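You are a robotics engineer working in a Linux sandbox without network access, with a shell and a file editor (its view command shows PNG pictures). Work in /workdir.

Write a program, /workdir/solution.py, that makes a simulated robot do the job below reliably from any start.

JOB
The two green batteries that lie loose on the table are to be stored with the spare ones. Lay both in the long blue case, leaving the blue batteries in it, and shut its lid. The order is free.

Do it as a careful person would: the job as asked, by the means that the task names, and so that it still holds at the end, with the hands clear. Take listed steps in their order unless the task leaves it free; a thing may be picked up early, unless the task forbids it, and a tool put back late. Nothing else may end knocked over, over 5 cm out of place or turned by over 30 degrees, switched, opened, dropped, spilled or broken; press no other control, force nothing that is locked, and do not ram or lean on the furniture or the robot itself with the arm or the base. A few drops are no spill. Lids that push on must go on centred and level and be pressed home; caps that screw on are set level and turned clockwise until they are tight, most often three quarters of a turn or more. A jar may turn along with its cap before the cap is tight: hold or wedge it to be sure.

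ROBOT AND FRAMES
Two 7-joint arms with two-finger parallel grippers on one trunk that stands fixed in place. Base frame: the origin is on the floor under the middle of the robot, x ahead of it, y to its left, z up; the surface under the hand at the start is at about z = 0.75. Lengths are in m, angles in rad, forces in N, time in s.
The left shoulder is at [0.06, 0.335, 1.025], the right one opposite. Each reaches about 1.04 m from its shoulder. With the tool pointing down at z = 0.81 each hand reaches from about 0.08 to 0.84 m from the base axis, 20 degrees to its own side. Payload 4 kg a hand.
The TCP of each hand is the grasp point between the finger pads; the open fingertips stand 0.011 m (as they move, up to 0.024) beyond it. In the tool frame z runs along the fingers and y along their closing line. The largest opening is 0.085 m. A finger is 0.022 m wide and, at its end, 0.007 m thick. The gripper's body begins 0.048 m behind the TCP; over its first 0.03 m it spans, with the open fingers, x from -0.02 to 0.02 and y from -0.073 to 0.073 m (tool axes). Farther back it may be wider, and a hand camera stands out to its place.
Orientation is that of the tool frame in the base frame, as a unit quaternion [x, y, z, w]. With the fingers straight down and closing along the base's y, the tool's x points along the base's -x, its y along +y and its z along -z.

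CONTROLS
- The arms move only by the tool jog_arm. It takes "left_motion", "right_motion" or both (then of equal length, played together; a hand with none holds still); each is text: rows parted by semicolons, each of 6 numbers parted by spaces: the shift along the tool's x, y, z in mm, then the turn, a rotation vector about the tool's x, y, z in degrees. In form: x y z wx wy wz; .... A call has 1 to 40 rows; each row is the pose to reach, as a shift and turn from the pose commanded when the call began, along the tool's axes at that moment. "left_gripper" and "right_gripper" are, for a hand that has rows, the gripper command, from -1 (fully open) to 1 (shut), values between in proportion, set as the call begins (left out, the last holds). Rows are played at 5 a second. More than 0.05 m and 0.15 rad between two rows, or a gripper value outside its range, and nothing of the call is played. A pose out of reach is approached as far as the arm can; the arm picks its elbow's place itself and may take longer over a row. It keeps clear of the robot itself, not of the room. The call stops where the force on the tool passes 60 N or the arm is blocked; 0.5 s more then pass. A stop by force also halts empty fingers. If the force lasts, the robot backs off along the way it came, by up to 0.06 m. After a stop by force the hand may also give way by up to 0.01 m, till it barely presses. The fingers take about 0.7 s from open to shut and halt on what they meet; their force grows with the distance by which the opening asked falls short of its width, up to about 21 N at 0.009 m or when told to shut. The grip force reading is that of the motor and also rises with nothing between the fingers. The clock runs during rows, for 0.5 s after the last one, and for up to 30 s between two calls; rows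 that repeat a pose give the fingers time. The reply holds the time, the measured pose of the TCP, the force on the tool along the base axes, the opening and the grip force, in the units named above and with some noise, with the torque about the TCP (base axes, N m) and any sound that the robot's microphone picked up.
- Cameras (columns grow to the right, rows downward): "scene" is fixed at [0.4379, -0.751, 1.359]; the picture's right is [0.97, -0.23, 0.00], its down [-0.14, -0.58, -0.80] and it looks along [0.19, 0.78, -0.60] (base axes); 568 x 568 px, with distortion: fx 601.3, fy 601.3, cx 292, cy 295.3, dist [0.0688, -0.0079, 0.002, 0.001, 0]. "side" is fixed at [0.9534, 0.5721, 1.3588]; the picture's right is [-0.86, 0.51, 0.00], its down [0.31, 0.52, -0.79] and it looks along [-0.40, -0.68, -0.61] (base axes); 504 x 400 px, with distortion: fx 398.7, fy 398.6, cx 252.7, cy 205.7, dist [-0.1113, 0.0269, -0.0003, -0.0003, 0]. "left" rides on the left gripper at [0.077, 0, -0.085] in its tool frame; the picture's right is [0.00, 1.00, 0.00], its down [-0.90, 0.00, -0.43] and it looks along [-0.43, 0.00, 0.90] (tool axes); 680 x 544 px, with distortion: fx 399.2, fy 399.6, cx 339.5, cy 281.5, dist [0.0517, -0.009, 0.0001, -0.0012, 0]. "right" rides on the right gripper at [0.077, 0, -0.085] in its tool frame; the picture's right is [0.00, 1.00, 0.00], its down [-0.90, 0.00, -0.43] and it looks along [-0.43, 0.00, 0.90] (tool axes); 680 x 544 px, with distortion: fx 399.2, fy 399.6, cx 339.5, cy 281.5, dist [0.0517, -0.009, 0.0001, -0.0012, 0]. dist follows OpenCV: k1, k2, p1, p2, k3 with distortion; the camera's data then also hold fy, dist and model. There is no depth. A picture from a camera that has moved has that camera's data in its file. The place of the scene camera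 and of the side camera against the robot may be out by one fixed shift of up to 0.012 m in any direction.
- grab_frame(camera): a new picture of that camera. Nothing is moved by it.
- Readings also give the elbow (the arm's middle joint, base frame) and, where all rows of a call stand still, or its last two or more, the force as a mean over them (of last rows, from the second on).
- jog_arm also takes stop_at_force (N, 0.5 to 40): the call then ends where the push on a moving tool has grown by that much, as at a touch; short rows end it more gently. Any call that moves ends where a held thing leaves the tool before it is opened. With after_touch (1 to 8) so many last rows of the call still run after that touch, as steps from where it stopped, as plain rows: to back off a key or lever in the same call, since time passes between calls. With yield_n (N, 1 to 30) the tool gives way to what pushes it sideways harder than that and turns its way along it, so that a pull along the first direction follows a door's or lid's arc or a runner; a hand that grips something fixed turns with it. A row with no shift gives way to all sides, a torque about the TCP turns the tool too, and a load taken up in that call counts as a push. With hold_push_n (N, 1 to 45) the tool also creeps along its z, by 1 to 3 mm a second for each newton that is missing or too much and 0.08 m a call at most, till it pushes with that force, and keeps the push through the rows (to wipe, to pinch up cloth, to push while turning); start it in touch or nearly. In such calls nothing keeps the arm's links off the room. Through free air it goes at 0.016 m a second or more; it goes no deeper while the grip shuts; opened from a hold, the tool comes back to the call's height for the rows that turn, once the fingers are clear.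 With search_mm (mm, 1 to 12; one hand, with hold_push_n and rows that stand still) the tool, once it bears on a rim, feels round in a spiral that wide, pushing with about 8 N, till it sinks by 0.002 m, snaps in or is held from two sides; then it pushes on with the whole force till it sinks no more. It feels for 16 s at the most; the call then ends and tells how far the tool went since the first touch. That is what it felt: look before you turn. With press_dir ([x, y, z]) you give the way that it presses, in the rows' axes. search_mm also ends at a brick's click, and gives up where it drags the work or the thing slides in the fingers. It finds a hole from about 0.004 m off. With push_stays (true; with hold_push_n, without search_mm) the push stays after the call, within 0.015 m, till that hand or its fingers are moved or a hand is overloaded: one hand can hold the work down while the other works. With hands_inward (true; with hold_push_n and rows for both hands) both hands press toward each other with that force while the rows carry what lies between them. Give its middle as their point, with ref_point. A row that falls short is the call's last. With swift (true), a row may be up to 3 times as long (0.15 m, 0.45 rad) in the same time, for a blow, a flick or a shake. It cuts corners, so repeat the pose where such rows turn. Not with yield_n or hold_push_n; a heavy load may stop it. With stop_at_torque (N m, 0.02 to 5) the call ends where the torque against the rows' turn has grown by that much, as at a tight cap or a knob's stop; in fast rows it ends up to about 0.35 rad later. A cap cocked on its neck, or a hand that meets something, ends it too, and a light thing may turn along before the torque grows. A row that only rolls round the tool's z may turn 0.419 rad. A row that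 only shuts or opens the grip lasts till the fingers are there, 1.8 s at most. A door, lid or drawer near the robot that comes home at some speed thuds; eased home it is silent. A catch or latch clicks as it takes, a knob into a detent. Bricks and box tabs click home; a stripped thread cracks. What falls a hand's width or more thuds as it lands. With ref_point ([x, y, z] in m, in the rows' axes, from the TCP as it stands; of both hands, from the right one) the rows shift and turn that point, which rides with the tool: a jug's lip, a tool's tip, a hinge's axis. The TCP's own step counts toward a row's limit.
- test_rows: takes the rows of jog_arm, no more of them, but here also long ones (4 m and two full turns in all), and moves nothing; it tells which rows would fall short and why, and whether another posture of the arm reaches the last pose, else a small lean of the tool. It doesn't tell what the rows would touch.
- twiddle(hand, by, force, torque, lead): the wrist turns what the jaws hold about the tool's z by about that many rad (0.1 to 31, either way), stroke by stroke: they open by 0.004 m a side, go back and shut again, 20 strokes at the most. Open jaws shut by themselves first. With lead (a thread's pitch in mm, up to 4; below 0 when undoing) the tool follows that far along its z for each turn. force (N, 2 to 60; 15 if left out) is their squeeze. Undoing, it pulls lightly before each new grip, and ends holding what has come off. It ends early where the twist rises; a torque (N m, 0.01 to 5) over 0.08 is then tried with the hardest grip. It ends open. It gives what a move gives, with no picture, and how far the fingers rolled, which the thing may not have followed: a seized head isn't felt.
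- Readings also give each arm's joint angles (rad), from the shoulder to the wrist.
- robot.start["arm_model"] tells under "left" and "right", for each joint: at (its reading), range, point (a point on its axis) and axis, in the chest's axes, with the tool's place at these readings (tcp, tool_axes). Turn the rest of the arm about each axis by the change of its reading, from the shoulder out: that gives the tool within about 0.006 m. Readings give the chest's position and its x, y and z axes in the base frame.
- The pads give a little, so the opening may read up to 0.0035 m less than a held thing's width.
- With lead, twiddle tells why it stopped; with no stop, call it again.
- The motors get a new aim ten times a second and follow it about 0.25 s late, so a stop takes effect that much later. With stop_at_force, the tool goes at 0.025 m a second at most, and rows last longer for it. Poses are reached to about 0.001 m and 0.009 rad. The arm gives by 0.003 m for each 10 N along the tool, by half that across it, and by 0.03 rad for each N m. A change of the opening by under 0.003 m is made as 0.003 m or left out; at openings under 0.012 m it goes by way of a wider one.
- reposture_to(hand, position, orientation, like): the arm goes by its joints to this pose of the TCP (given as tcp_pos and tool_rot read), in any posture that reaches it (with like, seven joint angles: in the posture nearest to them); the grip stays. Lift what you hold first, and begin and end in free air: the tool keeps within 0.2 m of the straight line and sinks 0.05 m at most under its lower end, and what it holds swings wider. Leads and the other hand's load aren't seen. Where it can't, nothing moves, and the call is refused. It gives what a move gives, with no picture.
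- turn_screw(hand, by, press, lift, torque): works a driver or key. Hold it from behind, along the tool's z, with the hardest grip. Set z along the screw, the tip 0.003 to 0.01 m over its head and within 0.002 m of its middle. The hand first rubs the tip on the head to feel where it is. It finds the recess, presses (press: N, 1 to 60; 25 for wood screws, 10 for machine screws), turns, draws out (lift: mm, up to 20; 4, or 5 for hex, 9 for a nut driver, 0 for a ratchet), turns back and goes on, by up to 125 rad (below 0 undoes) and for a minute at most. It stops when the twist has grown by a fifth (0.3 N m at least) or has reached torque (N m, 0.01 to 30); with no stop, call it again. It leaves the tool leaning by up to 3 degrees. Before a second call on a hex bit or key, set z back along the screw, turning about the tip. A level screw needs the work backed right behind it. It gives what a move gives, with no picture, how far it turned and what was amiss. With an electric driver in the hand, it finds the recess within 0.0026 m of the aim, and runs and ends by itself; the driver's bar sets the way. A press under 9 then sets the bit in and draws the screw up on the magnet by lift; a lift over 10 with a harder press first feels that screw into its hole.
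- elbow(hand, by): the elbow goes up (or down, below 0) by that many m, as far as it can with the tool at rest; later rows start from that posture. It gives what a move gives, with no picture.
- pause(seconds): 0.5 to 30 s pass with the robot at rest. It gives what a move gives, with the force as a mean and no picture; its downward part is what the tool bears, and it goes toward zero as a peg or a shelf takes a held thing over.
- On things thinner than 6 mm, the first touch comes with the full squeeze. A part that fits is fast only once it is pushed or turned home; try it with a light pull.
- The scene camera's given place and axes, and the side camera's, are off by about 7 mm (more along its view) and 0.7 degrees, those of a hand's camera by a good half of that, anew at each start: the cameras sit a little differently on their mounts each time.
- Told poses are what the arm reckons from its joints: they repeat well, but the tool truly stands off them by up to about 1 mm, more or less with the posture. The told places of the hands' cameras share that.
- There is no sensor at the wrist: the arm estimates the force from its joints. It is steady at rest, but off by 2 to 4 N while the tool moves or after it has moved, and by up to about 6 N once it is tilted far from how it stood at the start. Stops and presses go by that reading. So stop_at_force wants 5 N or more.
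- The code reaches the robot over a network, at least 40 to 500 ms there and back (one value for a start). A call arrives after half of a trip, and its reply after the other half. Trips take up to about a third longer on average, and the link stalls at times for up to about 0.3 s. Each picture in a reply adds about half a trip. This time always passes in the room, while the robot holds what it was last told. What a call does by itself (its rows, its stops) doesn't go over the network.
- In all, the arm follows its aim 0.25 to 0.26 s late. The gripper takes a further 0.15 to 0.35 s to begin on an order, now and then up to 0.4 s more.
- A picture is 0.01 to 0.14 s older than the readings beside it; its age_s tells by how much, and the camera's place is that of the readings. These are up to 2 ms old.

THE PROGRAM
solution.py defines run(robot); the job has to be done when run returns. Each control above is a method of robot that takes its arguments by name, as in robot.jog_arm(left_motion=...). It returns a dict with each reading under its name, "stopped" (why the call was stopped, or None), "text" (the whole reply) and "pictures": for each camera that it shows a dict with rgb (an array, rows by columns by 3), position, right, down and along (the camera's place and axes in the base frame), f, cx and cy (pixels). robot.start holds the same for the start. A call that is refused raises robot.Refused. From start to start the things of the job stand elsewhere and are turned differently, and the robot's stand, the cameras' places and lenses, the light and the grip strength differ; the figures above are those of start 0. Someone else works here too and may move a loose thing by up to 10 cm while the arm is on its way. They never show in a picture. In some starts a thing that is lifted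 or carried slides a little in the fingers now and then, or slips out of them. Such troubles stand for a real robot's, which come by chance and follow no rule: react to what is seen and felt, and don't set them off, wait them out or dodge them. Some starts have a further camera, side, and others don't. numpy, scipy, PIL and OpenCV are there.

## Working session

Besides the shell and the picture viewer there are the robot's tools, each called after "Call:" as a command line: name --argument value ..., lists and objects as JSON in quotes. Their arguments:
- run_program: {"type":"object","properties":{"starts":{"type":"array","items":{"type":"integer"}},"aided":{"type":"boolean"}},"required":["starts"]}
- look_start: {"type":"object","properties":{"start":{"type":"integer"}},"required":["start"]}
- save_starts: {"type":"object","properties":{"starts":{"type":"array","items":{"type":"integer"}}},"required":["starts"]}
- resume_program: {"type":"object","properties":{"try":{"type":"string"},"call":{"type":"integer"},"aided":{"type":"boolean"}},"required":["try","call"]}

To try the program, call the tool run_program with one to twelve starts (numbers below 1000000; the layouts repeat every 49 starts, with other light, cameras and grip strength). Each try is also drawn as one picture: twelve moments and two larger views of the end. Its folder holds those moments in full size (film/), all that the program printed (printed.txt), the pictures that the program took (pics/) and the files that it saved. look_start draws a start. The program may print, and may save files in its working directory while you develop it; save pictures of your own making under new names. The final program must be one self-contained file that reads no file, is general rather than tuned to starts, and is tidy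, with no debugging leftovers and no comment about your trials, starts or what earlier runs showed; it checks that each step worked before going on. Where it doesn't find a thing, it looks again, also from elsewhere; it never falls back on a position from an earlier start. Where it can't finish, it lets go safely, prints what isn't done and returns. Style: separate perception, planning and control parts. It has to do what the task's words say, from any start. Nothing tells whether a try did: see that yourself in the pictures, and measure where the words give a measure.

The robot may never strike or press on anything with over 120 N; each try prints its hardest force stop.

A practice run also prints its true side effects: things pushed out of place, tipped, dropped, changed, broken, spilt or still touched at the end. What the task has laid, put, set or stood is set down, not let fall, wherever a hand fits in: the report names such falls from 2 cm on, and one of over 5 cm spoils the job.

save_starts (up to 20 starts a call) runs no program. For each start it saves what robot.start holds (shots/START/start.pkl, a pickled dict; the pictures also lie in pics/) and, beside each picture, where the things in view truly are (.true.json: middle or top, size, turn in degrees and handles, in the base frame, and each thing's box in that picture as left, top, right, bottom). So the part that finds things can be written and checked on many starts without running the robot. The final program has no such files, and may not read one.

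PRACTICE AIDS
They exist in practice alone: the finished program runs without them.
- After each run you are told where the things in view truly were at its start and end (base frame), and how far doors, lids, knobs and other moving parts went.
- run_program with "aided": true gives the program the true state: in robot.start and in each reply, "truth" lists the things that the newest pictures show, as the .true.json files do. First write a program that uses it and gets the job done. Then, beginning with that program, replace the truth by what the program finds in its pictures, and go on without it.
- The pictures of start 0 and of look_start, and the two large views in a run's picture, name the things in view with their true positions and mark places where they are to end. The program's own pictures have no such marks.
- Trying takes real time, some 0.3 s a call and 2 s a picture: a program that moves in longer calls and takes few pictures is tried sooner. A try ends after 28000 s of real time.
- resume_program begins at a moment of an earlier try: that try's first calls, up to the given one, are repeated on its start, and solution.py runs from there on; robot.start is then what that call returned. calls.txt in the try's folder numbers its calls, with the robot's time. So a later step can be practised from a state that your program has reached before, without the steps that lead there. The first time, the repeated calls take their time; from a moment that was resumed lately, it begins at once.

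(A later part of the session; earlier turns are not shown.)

```bash
cd /workdir && cat dev/lib0.py dev/e1.py; cat summ.py t_start.py sheet.py
```

```text
import numpy as np, pickle, time
from scipy.spatial.transform import Rotation as Rot
Z=np.array([0,0,1.])
def unit(v): v=np.asarray(v,float); return v/np.linalg.norm(v)
def frame(z,x):
    z=unit(z);x=np.array(x,float);x=unit(x-z*(x@z))
    return np.c_[x,np.cross(z,x),z]
def skew(a): return np.array([[0,-a[2],a[1]],[a[2],0,-a[0]],[-a[1],a[0],0]])
class Kin:
    def __init__(s,start,h):
        m=start['arm_model'][h];C=np.array(start['chest axes']).T;o=np.array(start['chest position'])
        s.at=np.array(m['at']);s.lo,s.hi=np.array(m['range']).T
        s.pts=np.array(m['point'])@C.T+o;s.ax=np.array([unit(C@a) for a in m['axis']])
        s.p0=C@m['tcp']+o;s.R0=Rot.from_matrix(C@np.array(m['tool_axes']).T).as_matrix()
        s.K=np.array([skew(a) for a in s.ax]);s.K2=s.K@s.K
    def fk(s,q):
        d=np.asarray(q)-s.at;R=np.eye(3);t=np.zeros(3);P=[];A=[]
        for i in range(7):
            P.append(R@s.pts[i]+t);A.append(R@s.ax[i])
            R=R@(np.eye(3)+np.sin(d[i])*s.K[i]+(1-np.cos(d[i]))*s.K2[i]);t=P[-1]-R@s.pts[i]
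        return R@s.p0+t,R@s.R0,np.array(P),np.array(A)
    def ik1(s,p,R,q):
        q=np.array(q,float);free=[0,1,3,4,5,6]
        for it in range(60):
            pp,RR,P,A=s.fk(q);e=np.r_[p-pp,0.3*Rot.from_matrix(R@RR.T).as_rotvec()]
            if np.linalg.norm(e)<2e-4: return (q+np.pi)%(2*np.pi)-np.pi
            J=np.c_[np.cross(A,pp-P),0.3*A].T[:,free]
            dq=J.T@np.linalg.solve(J@J.T+1e-4*np.eye(6),e);q[free]+=dq*min(1,0.4/np.abs(dq).max());q[3]=max(q[3],0.1)
    def ik(s,p,R):
        best=None
        for q3 in(0,-.4,.4,-.8,.8):
            for q7 in(-1.6,1.6):
                q=s.ik1(p,R,[0,0.8,q3,1.2,0,1.0,q7])
                if q is None: continue
                m=np.minimum(q-s.lo,s.hi-q).min()
                c=min(m,0.4)*5-abs(q3)
                if m>0.05 and(best is None or c>best[0]): best=(c,q)
            if best and best[0]>1.9: break
        return None if best is None else best[1]
class Hand:
    def __init__(s,robot,h):
        s.robot=robot;s.h=h;s.kin=Kin(robot.start,h);s.note(robot.start);s.p,s.R=s.meas()
    def meas(s): return np.array(s.r[s.h+'_tcp_pos']),Rot.from_quat(s.r[s.h+'_tool_rot']).as_matrix()
    def note(s,r): s.r=r
    def show(s,tag):
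        r=s.r;h=s.h;p,R=s.meas()
        print(tag,'t',r['t'],'err',np.round((p-s.p)*1000,1),np.round(np.degrees(Rot.from_matrix(s.R.T@R).as_rotvec()),2),'F',r[h+'_force'],'w',r[h+'_grip_width'],r[h+'_grasp_force'],'q',r[h+'_joint angles'],'stop',r['stopped'],{k:v for k,v in r.items() if not(k.startswith('left_') or k.startswith('right_') or k.startswith('chest') or 'allow' in k or k in('t','text','truth','pictures','stopped'))})
    def swing(s,p,R):
        q=s.kin.ik(np.array(p),R);print('like',np.round(q,2))
        s.r=s.robot.reposture_to(hand=s.h,position=[float(v) for v in p],orientation=Rot.from_matrix(R).as_quat().tolist(),like=q.tolist())
        s.p,s.R=np.array(p),R;s.show('swing')
    def go(s,way,step=0.03,ang=0.12,grip=None,**kw):
        rows=[];p,R=s.p,s.R
        for p1,R1 in way:
            p1=np.array(p1);w=Rot.from_matrix(R.T@R1).as_rotvec()
            n=max(1,int(np.ceil(max(np.linalg.norm(p1-p)/step,np.linalg.norm(w)/ang))))
            for k in range(1,n+1):
                pk=p+(p1-p)*k/n;Rk=R@Rot.from_rotvec(w*k/n).as_matrix()
                rows.append(np.r_[s.R.T@(pk-s.p)*1000,np.degrees(Rot.from_matrix(s.R.T@Rk).as_rotvec())])
            p,R=p1,R1
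        kw[s.h+'_motion']='; '.join(' '.join('%.2f'%v for v in r) for r in rows)
        if grip is not None: kw[s.h+'_gripper']=float(np.clip(1-2*grip/0.085,-1,1))
        s.r=s.robot.jog_arm(**kw);s.p,s.R=p,R;s.show('go')
        if s.r['stopped']: s.p,s.R=s.meas()
    def grip(s,w): s.go([(s.p,s.R)],grip=w)
SH=[]
def snap(robot,cam):
    f=robot.grab_frame(camera=cam);SH.append((cam,f['pictures'][cam],f.get('truth')));return f
def tr(r,name,key='centre'): return [x for x in r['truth'] if x['name']==name and key in x]
def run(robot):
    st=robot.start
    H=Hand(robot,'right')
    b=min(tr(st,'remote battery'),key=lambda x:x['centre'][1]);c=tr(st,'blue case','top')[0]
    a=np.radians(c['yaw']);ex=np.array([np.cos(a),np.sin(a),0]);ey=np.cross(Z,ex);o=np.r_[c['top'][:2],0.75]
    L=lambda x,y,z:o+x*ex+y*ey+z*Z
    # close views of the case
    for cam_at,look,xdir in((L(0,-0.10,0.17),L(0,0,0.03),-ey),(L(0,0.0,0.22),L(0,0.001,0),-ey),(L(-0.2,0.02,0.14),L(-0.05,0.02,0.04),-ex),(L(0,0.17,0.16),L(0,0.03,0.04),-ex)):
        al=unit(look-cam_at);F=frame(al,xdir)@Rot.from_rotvec([0,np.radians(25.5),0]).as_matrix()
        p=cam_at-F@[0.077,0,-0.085]
        if H.kin.ik(p,F) is None or p[2]<0.86: print('skip',p);continue
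        H.go([(H.p+[0,0,max(0,0.98-H.p[2])],H.R)])
        H.swing(np.r_[p[:2],0.98],F);H.go([(p,F)]);snap(robot,'right')
    H.go([(H.p+[0,0,max(0,0.98-H.p[2])],H.R)])
    a=np.radians(b['yaw']);u=np.array([np.cos(a),np.sin(a),0]);R=frame(-Z,u);pb=np.array(b['centre'])
    H.swing(pb+[0,0,0.2],R);snap(robot,'right')
    H.go([(pb+[0,0,0.10],R)],grip=0.04);snap(robot,'right')
    H.go([(pb+[0,0,0.05],R)]);snap(robot,'right')
    H.go([(pb+[0,0,0.0195],R)],stop_at_force=10);snap(robot,'right')
    H.grip(0);snap(robot,'right')
    H.go([(pb+[0,0,0.05],R)]);f=snap(robot,'right');print(tr(f,'remote battery'))
    H.go([(pb+[0,0,0.2],R)])
    R=frame(-Z,-ey)
    H.swing(L(0.02,-0.02,0.2),R);f=snap(robot,'right');print(tr(f,'remote battery'))
    H.go([(L(0.02,-0.025,0.14),R)]);snap(robot,'right')
    H.go([(L(0.02,-0.02,0.08),R),(L(0.02,-0.003,0.055),R)]);snap(robot,'right')
    H.go([(L(0.02,-0.003,0.0315),R)],stop_at_force=10);f=snap(robot,'right');print(f['truth'])
    H.grip(0.024);f=snap(robot,'right');print(tr(f,'remote battery'))
    H.go([(L(0.02,-0.003,0.055),R),(L(0.02,-0.02,0.08),R),(L(0.02,-0.02,0.16),R)]);f=snap(robot,'right');print(f['truth'])
    # shut the lid with the shut fingertips
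    tip=lambda x,y,z:(L(x,y,z+0.0245),R)
    H.go([tip(0,0.065,0.14)],grip=0);snap(robot,'right')
    H.go([tip(0,0.065,0.08)]);snap(robot,'right')
    for ang in(80,70,60,50,40,30,20,10,5):
        a=np.radians(ang);r=0.058;n=0.011
        y=0.0375-r*np.cos(a)+n*np.sin(a)+0.011;z=0.02+r*np.sin(a)+n*np.cos(a)
        H.go([tip(0,y,z)],step=0.008);f=snap(robot,'right');print(ang,[x['now'] for x in tr(f,'blue case lid')],tr(f,'blue case','top'))
    for k in range(8):
        z-=0.002;H.go([tip(0,y,z)],stop_at_force=20);f=snap(robot,'scene');print(round(z,4),[x['now'] for x in tr(f,'blue case lid')],tr(f,'blue case','top'))
        if H.r['stopped']:break
    H.go([tip(0,y,0.14)],grip=0.085);f=snap(robot,'right');print(f['truth']);snap(robot,'scene')
    pickle.dump(SH,open('shots.pkl','wb'))
import json,pickle,glob,numpy as np
def truth(s,root='shots'):
    allt={}
    for f in sorted(glob.glob(f'{root}/{s}/pics/000_*.true.json')):
        c=f.split('000_')[1].split('.')[0]
        for x in json.load(open(f))['things']:
            k=(x['name'],tuple(x.get('centre',x.get('top'))))
            allt.setdefault(k,x)
            if 'box' in x: allt[k].setdefault('cams',[]).append(c[:2])
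    T=list(allt.values())
    b=[x for x in T if x['name']=='remote battery']
    c=[x for x in T if x['name']=='blue case' and 'top' in x][0]
    l=[x for x in T if x['name']=='blue case lid'][0]
    n=[x for x in T if x['name']=='new battery']
    return T,b,c,l,n
if __name__=='__main__':
  for s in range(49):
    T,b,c,l,n=truth(s)
    a=np.radians(c['yaw']);R=np.array([[np.cos(a),np.sin(a)],[-np.sin(a),np.cos(a)]])
    loc=lambda p:np.round(R@(np.array(p[:2])-c['top'][:2])*1000).astype(int).tolist()
    print(s,'case',c['top'],c['size'],c['yaw'],'lid',l['now'],loc(l['pivot']),'new',[loc(x['centre']) for x in n],'| ',[(x['centre'],x['yaw'],''.join(x.get('cams',[]))) for x in b])
import sys;sys.path.insert(0,'dev')
import pickle,numpy as np,cv2,time
import importlib
P=importlib.import_module(sys.argv[2] if len(sys.argv)>2 else 'perc')
from summ import truth
for s in eval(sys.argv[1]):
    d=pickle.load(open(f'shots/{s}/start.pkl','rb'));T,b,c,l,n=truth(s);t0=time.time()
    V={k:P.View(p,P.find_mount_error(p)[0] if k in('left','right') else None) for k,p in d['pictures'].items() if k!='side' or s%2}
    case=P.find_case(list(V.values()));t1=time.time()
    o=f'{s} '
    if case is None:o+='NO CASE'
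    else:o+='case %.0f %.0f %.1f'%((case.x-c['top'][0])*1e3,(case.y-c['top'][1])*1e3,(case.yaw/P.DEG-c['yaw']+180)%360-180)
    for k,v in V.items():
        o+=' |'+k[:2]
        for bt,m in P.find_batteries(v,case):
            x=min(b,key=lambda x:np.linalg.norm(x['centre']-bt.centre));e=np.linalg.norm(x['centre']-bt.centre)*1e3
            o+=(' %d:%.0fmm %.0fd %.2f'%(b.index(x),e,(np.degrees(np.arctan2(bt.axis[1],bt.axis[0]))-x['yaw']+180)%360-180,m)) if e<50 else ' FALSE%s%.2f'%(bt.centre[:2].round(2),m)
    print(o,' t %.1f %.1f'%(t1-t0,time.time()-t1),flush=True)
import pickle,numpy as np,cv2,sys
S=pickle.load(open(sys.argv[1]+'/shots.pkl','rb'))
idx=list(map(int,sys.argv[2].split(',')));n=int(sys.argv[3])
ims=[]
for i in idx:
    im=S[i][1]['rgb'];im=(255*(im/255.)**0.75).astype(np.uint8);im=cv2.resize(im,(680,544));cv2.putText(im,str(i),(5,25),0,0.9,(255,0,0),2);ims.append(im)
while len(ims)%n: ims.append(ims[0]*0)
cv2.imwrite('pics/m.png',np.vstack([np.hstack(ims[i:i+n]) for i in range(0,len(ims),n)])[...,::-1])
print(len(S))
```

```bash
cd /workdir && python summ.py; cat runs/005_start1/printed.txt | cut -c1-260 | head -80; ls runs/005_start1
```

```text
0 case [0.58, -0.136, 0.754] [0.192, 0.066] 173.0 lid 79.9 [0, 37] new [[-58, 13], [-64, -4], [-66, -20]] |  [([0.774, -0.313, 0.757], 136.0, 'leriscsi'), ([0.765, 0.234, 0.757], 109.0, 'lescsi')]
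1 case [0.54, -0.051, 0.754] [0.192, 0.066] 5.0 lid 79.9 [0, 37] new [[-66, -20], [-64, -4], [-58, 13]] |  [([0.667, -0.171, 0.757], -49.0, 'leriscsi'), ([0.798, 0.251, 0.757], 179.0, 'lescsi')]
2 case [0.744, -0.047, 0.754] [0.192, 0.066] 50.0 lid 79.9 [0, 38] new [[-58, 13], [-64, -4], [-66, -20]] |  [([0.821, -0.282, 0.757], -132.0, 'scsi'), ([0.965, 0.219, 0.757], -142.0, 'lescsi')]
3 case [0.627, -0.094, 0.754] [0.192, 0.066] 88.0 lid 79.9 [0, 38] new [[-58, 13], [-64, -4], [-66, -20]] |  [([0.93, 0.025, 0.757], 74.0, 'leriscsi'), ([0.617, 0.083, 0.757], -6.0, 'leriscsi')]
4 case [0.927, 0.004, 0.754] [0.192, 0.066] 109.0 lid 79.9 [0, 37] new [] |  [([0.729, -0.176, 0.757], -114.0, 'leriscsi'), ([0.758, 0.188, 0.757], 49.0, 'leriscsi')]
5 case [0.698, 0.029, 0.754] [0.192, 0.066] -119.0 lid 79.9 [0, 38] new [[-65, -20], [-64, -5], [-57, 13]] |  [([0.692, -0.19, 0.757], 68.0, 'riscsi'), ([0.799, 0.409, 0.757], 7.0, 'lescsi')]
6 case [0.685, 0.009, 0.754] [0.192, 0.066] 164.0 lid 79.9 [1, 38] new [[-66, -19], [-64, -4]] |  [([0.834, -0.149, 0.757], -27.0, 'leriscsi'), ([0.768, 0.254, 0.757], -65.0, 'leriscsi')]
7 case [0.806, 0.152, 0.754] [0.192, 0.066] -116.0 lid 79.9 [0, 38] new [[-66, -20], [-64, -4]] |  [([0.963, -0.149, 0.757], 164.0, 'riscsi'), ([0.695, 0.228, 0.757], 61.0, 'leriscsi')]
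8 case [0.585, 0.159, 0.754] [0.192, 0.066] -154.0 lid 79.9 [0, 38] new [[-66, -20], [-63, -5], [-58, 13]] |  [([0.867, -0.182, 0.757], 125.0, 'scsi'), ([0.657, 0.263, 0.757], 3.0, 'lescsi')]
9 case [0.563, 0.19, 0.754] [0.192, 0.066] 80.0 lid 79.9 [0, 38] new [[-64, -4], [-67, -20], [-58, 13]] |  [([0.813, -0.077, 0.757], -179.0, 'riscsi'), ([0.776, 0.209, 0.757], -164.0, 'scsi')]
10 case [0.651, 0.041, 0.754] [0.192, 0.066] 70.0 lid 79.9 [0, 37] new [[-64, -4], [-66, -20], [-58, 13]] |  [([0.752, 0.004, 0.757], -65.0, 'scsi'), ([0.77, 0.155, 0.757], -18.0, 'leriscsi')]
11 case [0.761, -0.162, 0.754] [0.192, 0.066] 130.0 lid 79.9 [0, 38] new [[-58, 13], [-64, -3]] |  [([0.635, -0.331, 0.757], -73.0, 'riscsi'), ([0.786, 0.214, 0.757], -128.0, 'lescsi')]
12 case [0.588, 0.099, 0.754] [0.192, 0.066] -106.0 lid 79.9 [0, 37] new [[-66, -20], [-64, -5], [-58, 13]] |  [([0.744, -0.197, 0.757], -39.0, 'riscsi'), ([0.747, 0.183, 0.757], 41.0, 'leriscsi')]
13 case [0.651, 0.122, 0.754] [0.192, 0.066] 77.0 lid 79.9 [-1, 38] new [[-58, 12], [-64, -4], [-66, -20]] |  [([0.873, -0.134, 0.757], 85.0, 'riscsi'), ([0.917, 0.164, 0.757], 62.0, 'lescsi')]
14 case [0.671, 0.043, 0.754] [0.192, 0.066] -64.0 lid 79.9 [1, 38] new [[-66, -20], [-63, -5], [-58, 13]] |  [([0.831, -0.139, 0.757], -149.0, 'leriscsi'), ([0.817, 0.088, 0.757], -64.0, 'leriscsi')]
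15 case [0.879, 0.226, 0.754] [0.192, 0.066] 30.0 lid 79.9 [0, 37] new [] |  [([0.711, -0.051, 0.757], 165.0, 'lescsi'), ([0.55, 0.33, 0.757], 52.0, 'lescsi')]
16 case [0.797, 0.113, 0.754] [0.192, 0.066] 178.0 lid 79.9 [0, 38] new [[-66, -20], [-64, -4], [-58, 13]] |  [([0.643, -0.163, 0.757], 10.0, 'riscsi'), ([0.642, -0.047, 0.757], 161.0, 'leriscsi')]
17 case [0.67, -0.171, 0.754] [0.192, 0.066] -97.0 lid 79.9 [0, 37] new [[-66, -20], [-64, -5], [-58, 13]] |  [([0.868, -0.178, 0.757], 56.0, 'riscsi'), ([0.787, -0.005, 0.757], -91.0, 'lescsi')]
18 case [0.722, 0.072, 0.754] [0.192, 0.066] -159.0 lid 79.9 [-1, 38] new [[-66, -21], [-64, -4], [-58, 13]] |  [([0.668, -0.276, 0.757], -177.0, 'riscsi'), ([0.748, 0.189, 0.757], -59.0, 'leriscsi')]
19 case [0.782, -0.084, 0.754] [0.192, 0.066] 78.0 lid 79.9 [0, 38] new [] |  [([0.673, -0.212, 0.757], 96.0, 'leriscsi'), ([0.545, 0.418, 0.757], 42.0, 'lescsi')]
20 case [0.823, 0.013, 0.754] [0.192, 0.066] -27.0 lid 79.9 [0, 37] new [[-66, -20], [-64, -5], [-58, 13]] |  [([0.738, -0.37, 0.757], 84.0, 'riscsi'), ([0.874, 0.129, 0.757], -178.0, 'lescsi')]
21 case [0.751, 0.109, 0.754] [0.192, 0.066] 90.0 lid 79.9 [0, 38] new [[-58, 13], [-64, -4], [-66, -20]] |  [([0.683, -0.228, 0.757], 13.0, 'riscsi'), ([0.585, 0.209, 0.757], -3.0, 'leriscsi')]
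22 case [0.782, 0.04, 0.754] [0.192, 0.066] -32.0 lid 79.9 [0, 38] new [[-66, -21], [-64, -5], [-58, 12]] |  [([0.653, -0.164, 0.757], -45.0, 'riscsi'), ([0.714, 0.358, 0.757], -27.0, 'lescsi')]
23 case [0.776, 0.056, 0.754] [0.192, 0.066] 20.0 lid 79.9 [0, 37] new [[-66, -21], [-64, -4], [-58, 13]] |  [([0.685, -0.133, 0.757], -154.0, 'leriscsi'), ([0.719, 0.337, 0.757], 178.0, 'lescsi')]
24 case [0.66, 0.106, 0.754] [0.192, 0.066] 38.0 lid 79.9 [0, 37] new [[-58, 12], [-64, -4], [-66, -21]] |  [([0.748, -0.211, 0.757], 71.0, 'riscsi'), ([0.855, 0.149, 0.757], 151.0, 'lescsi')]
25 case [0.593, -0.159, 0.754] [0.192, 0.066] 48.0 lid 79.9 [0, 38] new [[-66, -21], [-64, -4], [-59, 13]] |  [([0.646, -0.314, 0.757], -18.0, 'leriscsi'), ([0.78, 0.218, 0.757], -125.0, 'lescsi')]
26 case [0.72, 0.009, 0.754] [0.192, 0.066] -78.0 lid 79.9 [0, 38] new [[-66, -20], [-64, -4], [-58, 13]] |  [([0.615, -0.129, 0.757], -69.0, 'leriscsi'), ([0.731, 0.379, 0.757], 57.0, 'lescsi')]
27 case [0.547, 0.267, 0.754] [0.192, 0.066] 112.0 lid 79.9 [0, 38] new [[-58, 13], [-64, -4], [-66, -21]] |  [([0.644, 0.1, 0.757], -102.0, 'leriscsi'), ([0.883, 0.309, 0.757], 135.0, 'lescsi')]
28 case [0.614, 0.051, 0.754] [0.192, 0.066] 73.0 lid 79.9 [0, 38] new [[-64, -4], [-66, -20], [-58, 13]] |  [([0.685, -0.145, 0.757], 96.0, 'leriscsi'), ([0.615, 0.212, 0.757], 137.0, 'lescsi')]
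29 case [0.812, 0.02, 0.754] [0.192, 0.066] -37.0 lid 79.9 [0, 38] new [] |  [([0.664, -0.091, 0.757], -23.0, 'leriscsi'), ([0.543, 0.209, 0.757], 22.0, 'leriscsi')]
30 case [0.732, 0.083, 0.754] [0.192, 0.066] -81.0 lid 79.9 [0, 37] new [[-66, -21], [-63, -4], [-58, 12]] |  [([0.641, -0.186, 0.757], 6.0, 'riscsi'), ([0.717, 0.233, 0.757], -109.0, 'leriscsi')]
31 case [0.824, 0.078, 0.754] [0.192, 0.066] 35.0 lid 79.9 [0, 38] new [[-58, 13]] |  [([0.658, 0.016, 0.757], -77.0, 'leriscsi'), ([0.598, 0.123, 0.757], -48.0, 'leriscsi')]
32 case [0.584, 0.11, 0.754] [0.192, 0.066] -174.0 lid 79.9 [0, 37] new [[-65, -20], [-64, -4], [-58, 13]] |  [([0.683, -0.24, 0.757], -128.0, 'riscsi'), ([0.782, 0.332, 0.757], -3.0, 'leriscsi')]
33 case [0.68, -0.022, 0.754] [0.192, 0.066] -125.0 lid 79.9 [0, 38] new [[-67, -20], [-64, -5], [-58, 13]] |  [([0.855, -0.086, 0.757], 112.0, 'riscsi'), ([0.788, 0.331, 0.757], 76.0, 'leriscsi')]
34 case [0.646, -0.188, 0.754] [0.192, 0.066] 176.0 lid 79.9 [0, 38] new [[-58, 13], [-64, -3], [-66, -20]] |  [([0.804, -0.249, 0.757], -125.0, 'riscsi'), ([0.691, 0.225, 0.757], -137.0, 'lescsi')]
35 case [0.784, -0.062, 0.754] [0.192, 0.066] -149.0 lid 79.9 [0, 37] new [[-66, -20], [-64, -4]] |  [([0.711, -0.196, 0.757], 92.0, 'leriscsi'), ([0.672, 0.247, 0.757], -113.0, 'lescsi')]
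36 case [0.771, 0.081, 0.754] [0.192, 0.066] 89.0 lid 79.9 [0, 38] new [[-58, 13], [-64, -4]] |  [([0.858, -0.227, 0.757], -106.0, 'scsi'), ([0.573, 0.234, 0.757], -15.0, 'lescsi')]
37 case [0.58, -0.197, 0.754] [0.192, 0.066] -6.0 lid 79.9 [0, 37] new [[-66, -20], [-64, -4], [-58, 13]] |  [([0.599, -0.088, 0.757], 166.0, 'leriscsi'), ([0.693, 0.359, 0.757], -103.0, 'scsi')]
38 case [0.611, -0.145, 0.754] [0.192, 0.066] 89.0 lid 79.9 [0, 38] new [[-58, 13], [-64, -4], [-67, -20]] |  [([0.702, -0.28, 0.757], 127.0, 'leriscsi'), ([0.588, 0.025, 0.757], -91.0, 'leriscsi')]
39 case [0.765, -0.162, 0.754] [0.192, 0.066] 35.0 lid 79.9 [1, 37] new [[-64, -4], [-58, 13], [-66, -20]] |  [([0.673, 0.032, 0.757], 89.0, 'leriscsi'), ([0.827, 0.204, 0.757], -20.0, 'lescsi')]
40 case [0.789, -0.038, 0.754] [0.192, 0.066] -46.0 lid 79.9 [0, 37] new [[-66, -20], [-64, -4], [-58, 13]] |  [([0.928, -0.196, 0.757], -51.0, 'riscsi'), ([0.837, 0.409, 0.757], -25.0, 'lescsi')]
41 case [0.641, 0.078, 0.754] [0.192, 0.066] -161.0 lid 79.9 [0, 38] new [[-66, -20], [-64, -4], [-58, 13]] |  [([0.737, -0.312, 0.757], -122.0, 'riscsi'), ([0.797, 0.006, 0.757], -103.0, 'lescsi')]
42 case [0.792, 0.078, 0.754] [0.192, 0.066] 133.0 lid 79.9 [1, 38] new [] |  [([0.705, -0.319, 0.757], 155.0, 'riscsi'), ([0.623, -0.017, 0.757], -151.0, 'leriscsi')]
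43 case [0.652, 0.253, 0.754] [0.192, 0.066] 174.0 lid 79.9 [0, 37] new [[-66, -20], [-64, -4], [-58, 13]] |  [([0.913, 0.009, 0.757], -129.0, 'scsi'), ([0.683, 0.139, 0.757], -55.0, 'lescsi')]
44 case [0.43, 0.161, 0.754] [0.192, 0.066] -142.0 lid 79.9 [0, 38] new [[-66, -21], [-64, -4], [-59, 13]] |  [([0.583, -0.233, 0.757], -145.0, 'riscsi'), ([0.767, 0.225, 0.757], 110.0, 'leriscsi')]
45 case [0.874, -0.04, 0.754] [0.192, 0.066] 117.0 lid 79.9 [0, 38] new [] |  [([0.678, -0.07, 0.757], 0.0, 'leriscsi'), ([0.744, 0.304, 0.757], 158.0, 'leriscsi')]
46 case [0.85, -0.03, 0.754] [0.192, 0.066] -18.0 lid 79.9 [-1, 38] new [] |  [([0.716, -0.232, 0.757], -45.0, 'leriscsi'), ([0.826, 0.201, 0.757], -88.0, 'lescsi')]
47 case [0.636, -0.075, 0.754] [0.192, 0.066] -35.0 lid 79.9 [0, 38] new [[-64, -5], [-66, -21], [-58, 13]] |  [([0.759, -0.149, 0.757], -89.0, 'riscsi'), ([0.908, 0.187, 0.757], 79.0, 'leriscsi')]
48 case [0.767, 0.027, 0.754] [0.192, 0.066] -49.0 lid 79.9 [0, 38] new [[-66, -21], [-63, -4]] |  [([0.702, -0.285, 0.757], 70.0, 'leriscsi'), ([0.638, 0.154, 0.757], 161.0, 'leriscsi')]
skip [ 0.54081608 -0.06032784  0.84972184]
go t 1.3 err [0.  0.1 0. ] [0. 0. 0.] F [-0.5, 0.5, -0.1] w 0.0851 0.0 q [-0.691, 0.604, -1.41, 1.51, 0.595, 1.531, 2.429] stop None {}
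like [ 0.76  0.9   0.    0.75  0.35  1.76 -2.22]
swing t 15.4 err [ 0.   0.  -0.2] [-0.18 -0.15 -0.11] F [-0.2, -0.7, -1.1] w 0.0851 0.1 q [0.763, 0.902, 0.017, 0.749, 0.33, 1.765, -2.213] stop None {}
go t 16.8 err [ 0.  -0.5 -0.1] [-0.1   0.27 -0.17] F [0.8, -2.3, 0.9] w 0.0851 0.1 q [0.773, 0.991, 0.035, 0.956, 0.318, 1.485, -2.307] stop None {}
skip [ 0.44827    -0.03894894  0.85643472]
skip [0.56523436 0.0381196  0.83849814]
go t 18.5 err [-0.1  0.3  0.4] [-0.02  0.02 -0.07] F [-1.8, -2.4, -1.2] w 0.0851 0.0 q [0.778, 0.902, 0.056, 0.749, 0.309, 1.761, -2.203] stop None {}
like [ 0.25  0.85  0.    0.84  0.    1.45 -1.11]
swing t 22.5 err [-0.1 -0.6  0.5] [0.15 0.06 0.03] F [-1.5, -1.3, -0.8] w 0.0851 0.0 q [0.248, 0.845, -0.014, 0.845, 0.01, 1.45, -1.115] stop None {}
go t 24.5 err [-0.6  0.  -0.1] [-0.1   0.05  0.03] F [-1.0, -1.1, 1.3] w 0.04 0.0 q [0.251, 0.92, -0.007, 1.021, 0.007, 1.203, -1.115] stop None {}
go t 25.7 err [0.2 0.1 0.3] [-0.1   0.05  0.03] F [-0.8, -1.6, -0.7] w 0.04 0.1 q [0.253, 0.977, -0.003, 1.068, 0.003, 1.098, -1.114] stop None {}
go t 27.6 err [-0.3  0.3 -0.3] [-0.1   0.05  0.03] F [0.0, -1.3, 1.1] w 0.04 0.0 q [0.255, 1.016, -0.002, 1.091, 0.002, 1.037, -1.112] stop None {}
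go t 29.2 err [-0.3  0.3 -0.2] [-0.1   0.05  0.03] F [0.2, -1.3, 1.2] w 0.014 22.7 q [0.255, 1.016, -0.002, 1.091, 0.002, 1.035, -1.112] stop None {}
go t 30.3 err [0.3 0.6 0. ] [-0.1   0.05  0.03] F [0.3, -1.9, -1.6] w 0.014 22.4 q [0.257, 0.977, 0.0, 1.07, 0.0, 1.096, -1.112] stop None {}
[{'name': 'remote battery', 'centre': [0.668, -0.171, 0.788], 'size': [0.05, 0.014, 0.014], 'yaw': -49.0, 'tilt': 1, 'foot_top_z': [0.78, 0.795]}, {'name': 'remote battery', 'centre': [0.798, 0.251, 0.757], 'size': [0.05, 0.014, 0.014], 'yaw': 179.0, 'tilt': 0
go t 32.3 err [-0.7  0.2 -0.7] [-0.26 -0.01  0.03] F [-0.4, -1.6, -1.1] w 0.014 22.9 q [0.26, 0.848, 0.012, 0.841, -0.007, 1.456, -1.107] stop None {}
like [ 0.48  0.68  0.    1.19  0.    1.27 -1.96]
swing t 35.5 err [-0.3  0.1  0.4] [ 0.15  0.17 -0.19] F [-0.3, -1.4, -1.0] w 0.014 22.9 q [0.506, 0.677, 0.051, 1.192, -0.03, 1.271, -1.937] stop None {}
[{'name': 'remote battery', 'centre': [0.562, -0.07, 0.931], 'size': [0.05, 0.014, 0.014], 'yaw': -85.0, 'tilt': 1, 'foot_top_z': [0.924, 0.938]}, {'name': 'remote battery', 'centre': [0.798, 0.251, 0.757], 'size': [0.05, 0.014, 0.014], 'yaw': 179.0, 'tilt': 0
go t 36.9 err [ 0.4 -0.3 -0.3] [ 0.07  0.25 -0.19] F [0.7, -1.5, 0.6] w 0.014 22.8 q [0.482, 0.731, 0.021, 1.295, -0.012, 1.114, -1.941] stop None {}
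go t 38.6 err [ 0.2  0.5 -0.6] [ 0.15  0.17 -0.19] F [0.0, -2.1, -1.5] w 0.014 23.1 q [0.524, 0.857, 0.031, 1.346, -0.024, 0.937, -1.969] stop None {}
go t 40.3 err [-0.2  0.3 -0.2] [ 0.07  0.25 -0.19] F [-0.1, -2.6, 0.0] w 0.014 23.2 q [0.525, 0.892, 0.033, 1.361, -0.028, 0.888, -1.967] stop None {}
[{'name': 'remote battery', 'centre': [0.56, -0.052, 0.762], 'size': [0.05, 0.014, 0.014], 'yaw': -85.0, 'tilt': 1, 'foot_top_z': [0.755, 0.769]}, {'name': 'blue case', 'top': [0.54, -0.051, 0.754], 'size': [0.192, 0.066], 'yaw': 5.0}, {'name': 'remote battery
go t 41.6 err [-0.2  0.3  0. ] [ 0.07  0.25 -0.19] F [0.0, -2.7, 0.3] w 0.0239 0.2 q [0.525, 0.892, 0.033, 1.361, -0.028, 0.888, -1.967] stop None {}
[{'name': 'remote battery', 'centre': [0.563, -0.052, 0.761], 'size': [0.05, 0.014, 0.014], 'yaw': -85.0, 'tilt': 25, 'foot_top_z': [0.752, 0.771]}, {'name': 'remote battery', 'centre': [0.798, 0.251, 0.757], 'size': [0.05, 0.014, 0.014], 'yaw': 179.0, 'tilt':
go t 43.6 err [-0.2  0.1  0.5] [ 0.15  0.17 -0.19] F [0.3, -2.0, -0.1] w 0.0239 0.1 q [0.49, 0.712, 0.021, 1.26, -0.01, 1.166, -1.951] stop None {}
[{'name': 'remote battery', 'centre': [0.563, -0.052, 0.761], 'size': [0.05, 0.014, 0.014], 'yaw': -85.0, 'tilt': 25, 'foot_top_z': [0.752, 0.771]}, {'name': 'blue case', 'top': [0.54, -0.051, 0.754], 'size': [0.192, 0.066], 'yaw': 5.0}, {'name': 'remote batte
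go t 44.9 err [-0.2  0.  -0.2] [ 0.23  0.42 -0.19] F [0.5, -0.8, 0.2] w 0.0 18.9 q [0.644, 0.759, 0.031, 1.157, -0.016, 1.227, -2.098] stop None {}
go t 46.0 err [-0.   0.4  0.1] [ 0.01 -0.16 -0.19] F [-1.0, -1.5, -0.1] w 0.0 18.5 q [0.641, 0.82, 0.031, 1.237, -0.028, 1.082, -2.087] stop None {}
go t 47.2 err [-0.5  0.1 -0.1] [ 0.08 -0.08 -0.19] F [-1.3, -0.9, -0.6] w 0.0 18.7 q [0.618, 0.803, 0.031, 1.281, -0.028, 1.058, -2.063] stop None {}
80 [79.9] [{'name': 'blue case', 'top': [0.54, -0.051, 0.754], 'size': [0.192, 0.066], 'yaw': 5.0}]
go t 48.3 err [0.2 0.1 0.4] [ 0.08 -0.08 -0.19] F [0.1, -0.4, -1.3] w 0.0 18.4 q [0.602, 0.794, 0.033, 1.299, -0.028, 1.047, -2.047] stop None {}
70 [74.6] [{'name': 'blue case', 'top': [0.54, -0.051, 0.754], 'size': [0.192, 0.066], 'yaw': 5.0}]
go t 49.5 err [-0.2 -0.5  0.4] [ 0.08 -0.08 -0.11] F [-1.3, -1.2, -0.7] w 0.0 18.6 q [0.586, 0.785, 0.033, 1.326, -0.028, 1.028, -2.03] stop None {}
60 [64.2] [{'name': 'blue case', 'top': [0.54, -0.051, 0.754], 'size': [0.192, 0.066], 'yaw': 5.0}]
go t 50.6 err [-0.1  0.2 -0.1] [ 0.08 -0.08 -0.19] F [-0.4, -1.9, -1.3] w 0.0 18.5 q [0.574, 0.784, 0.033, 1.347, -0.028, 1.009, -2.016] stop None {}
50 [54.7] [{'name': 'blue case', 'top': [0.54, -0.051, 0.754], 'size': [0.192, 0.066], 'yaw': 5.0}]
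go t 51.8 err [ 0.2 -0.1 -0.1] [ 0.01 -0.16 -0.11] F [0.1, -0.7, -1.3] w 0.0 19.0 q [0.56, 0.784, 0.033, 1.37, -0.03, 0.988, -2.002] stop None {}
40 [44.4] [{'name': 'blue case', 'top': [0.54, -0.051, 0.754], 'size': [0.192, 0.066], 'yaw': 5.0}]
go t 52.9 err [ 0.   0.4 -0.5] [ 0.01 -0.16 -0.11] F [0.9, 0.0, 0.6] w 0.0 18.1 q [0.55, 0.787, 0.033, 1.391, -0.03, 0.963, -1.99] stop None {}
30 [34.5] [{'name': 'blue case', 'top': [0.54, -0.051, 0.754], 'size': [0.192, 0.066], 'yaw': 5.0}]
go t 54.1 err [0.2 0.1 0.3] [ 0.08 -0.08 -0.19] F [-2.0, -2.6, 0.3] w 0.0 18.2 q [0.539, 0.794, 0.033, 1.408, -0.03, 0.939, -1.977] stop None {}
20 [25.1] [{'name': 'blue case', 'top': [0.54, -0.051, 0.754], 'size': [0.192, 0.066], 'yaw': 5.0}]
go t 55.2 err [ 0.3 -0.4  0.5] [ 0.01 -0.16 -0.11] F [0.0, -0.7, 0.6] w 0.0 18.5 q [0.531, 0.803, 0.033, 1.422, -0.031, 0.915, -1.969] stop None {}
10 [15.1] [{'name': 'blue case', 'top': [0.54, -0.051, 0.754], 'size': [0.192, 0.066], 'yaw': 5.0}]
go t 56.1 err [-0.2  0.2 -0.2] [ 0.    0.   -0.11] F [-0.6, -0.3, 0.3] w 0.0 18.6 q [0.531, 0.81, 0.035, 1.431, -0.031, 0.901, -1.967] stop None {}
5 [9.2] [{'name': 'blue case', 'top': [0.54, -0.051, 0.754], 'size': [0.192, 0.066], 'yaw': 5.0}]
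go t 57.1 err [-0.4  0.3 -0. ] [ 0.    0.   -0.19] F [0.3, -0.1, 0.9] w 0.0 18.9 q [0.531, 0.812, 0.035, 1.433, -0.033, 0.897, -1.967] stop None {}
0.034 [7.8] [{'name': 'blue case', 'top': [0.54, -0.051, 0.754], 'size': [0.192, 0.066], 'yaw': 5.0}]
go t 58.0 err [-0.2  0.1 -0.1] [ 0.    0.   -0.19] F [-0.4, -2.2, 0.6] w 0.0 18.3 q [0.531, 0.815, 0.035, 1.435, -0.033, 0.892, -1.967] stop None {}
0.032 [5.8] [{'name': 'blue case', 'top': [0.54, -0.051, 0.754], 'size': [0.192, 0.066], 'yaw': 5.0}]
go t 59.0 err [-0.4  0.1 -0.1] [ 0.    0.   -0.19] F [-0.3, -1.9, 0.5] w 0.0 18.8 q [0.531, 0.819, 0.035, 1.436, -0.033, 0.888, -1.967] stop None {}
0.03 [3.8] [{'name': 'blue case', 'top': [0.54, -0.051, 0.754], 'size': [0.192, 0.066], 'yaw': 5.0}]
go t 59.9 err [0.1 0.1 0.9] [ 0.    0.   -0.19] F [-0.4, -1.6, 2.6] w 0.0 12.6 q [0.517, 0.82, 0.01, 1.435, -0.009, 0.885, -1.984] stop None {}
0.028 [2.9] [{'name': 'blue case', 'top': [0.54, -0.051, 0.754], 'size': [0.192, 0.066], 'yaw': 5.0}]
go t 60.9 err [-0. -0. -0.] [ 0.    0.   -0.19] F [0.2, -1.5, 1.3] w 0.0 13.0 q [0.517, 0.826, 0.01, 1.436, -0.01, 0.88, -1.983] stop None {'heard': 'click'}
0.026 [-0.0] [{'name': 'blue case', 'top': [0.54, -0.051, 0.754], 'size': [0.192, 0.066], 'yaw': 5.0}]
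go t 61.8 err [ 0.1 -0.   2. ] [ 0.08 -0.08 -0.19] F [-0.5, -1.9, 3.7] w 0.0 13.4 q [0.517, 0.824, 0.01, 1.438, -0.01, 0.878, -1.983] stop None {}
0.024 [-0.0] [{'name': 'blue case', 'top': [0.54, -0.051, 0.754], 'size': [0.192, 0.066], 'yaw': 5.0}]
go t 62.8 err [ 0.2 -0.   3.9] [ 0.08 -0.08 -0.19] F [-1.6, -2.6, 6.9] w 0.0 12.9 q [0.517, 0.826, 0.01, 1.438, -0.01, 0.876, -1.983] stop None {}
0.022 [-0.0] [{'name': 'blue case', 'top': [0.54, -0.051, 0.754], 'size': [0.192, 0.066], 'yaw': 5.0}]
go t 63.7 err [0.3 0.2 5.8] [ 0.25 -0.07 -0.19] F [-2.5, -3.2, 10.2] w 0.0 12.5 q [0.517, 0.826, 0.01, 1.436, -0.01, 0.876, -1.983] stop None {}
0.02 [-0.0] [{'name': 'blue case', 'top': [0.54, -0.051, 0.754], 'size': [0.192, 0.066], 'yaw': 5.0}]
go t 65.2 err [ 0.2 -0.2  0.6] [-0.16 -0.01 -0.19] F [0.8, -1.9, -3.7] w 0.0851 0.1 q [0.524, 0.679, 0.026, 1.309, -0.019, 1.155, -1.976] stop None {}
[{'name': 'remote battery', 'centre': [0.564, -0.052, 0.761], 'size': [0.05, 0.014, 0.014], 'yaw': -85.0, 'tilt': 25, 'foot_top_z': [0.752, 0.771]}, {'name': 'blue case', 'top': [0.54, -0.051, 0.754], 'size': [0.192, 0.066], 'yaw': 5.0}, {'name': 'remote batte
calls.txt
film
film.png
pics
printed.txt
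shots.pkl
solution.py
```

```bash
cd /workdir && python sheet.py runs/005_start1 0,1,2,4,5,6,9,11,13,16,20,32 4
```

```text
34
```

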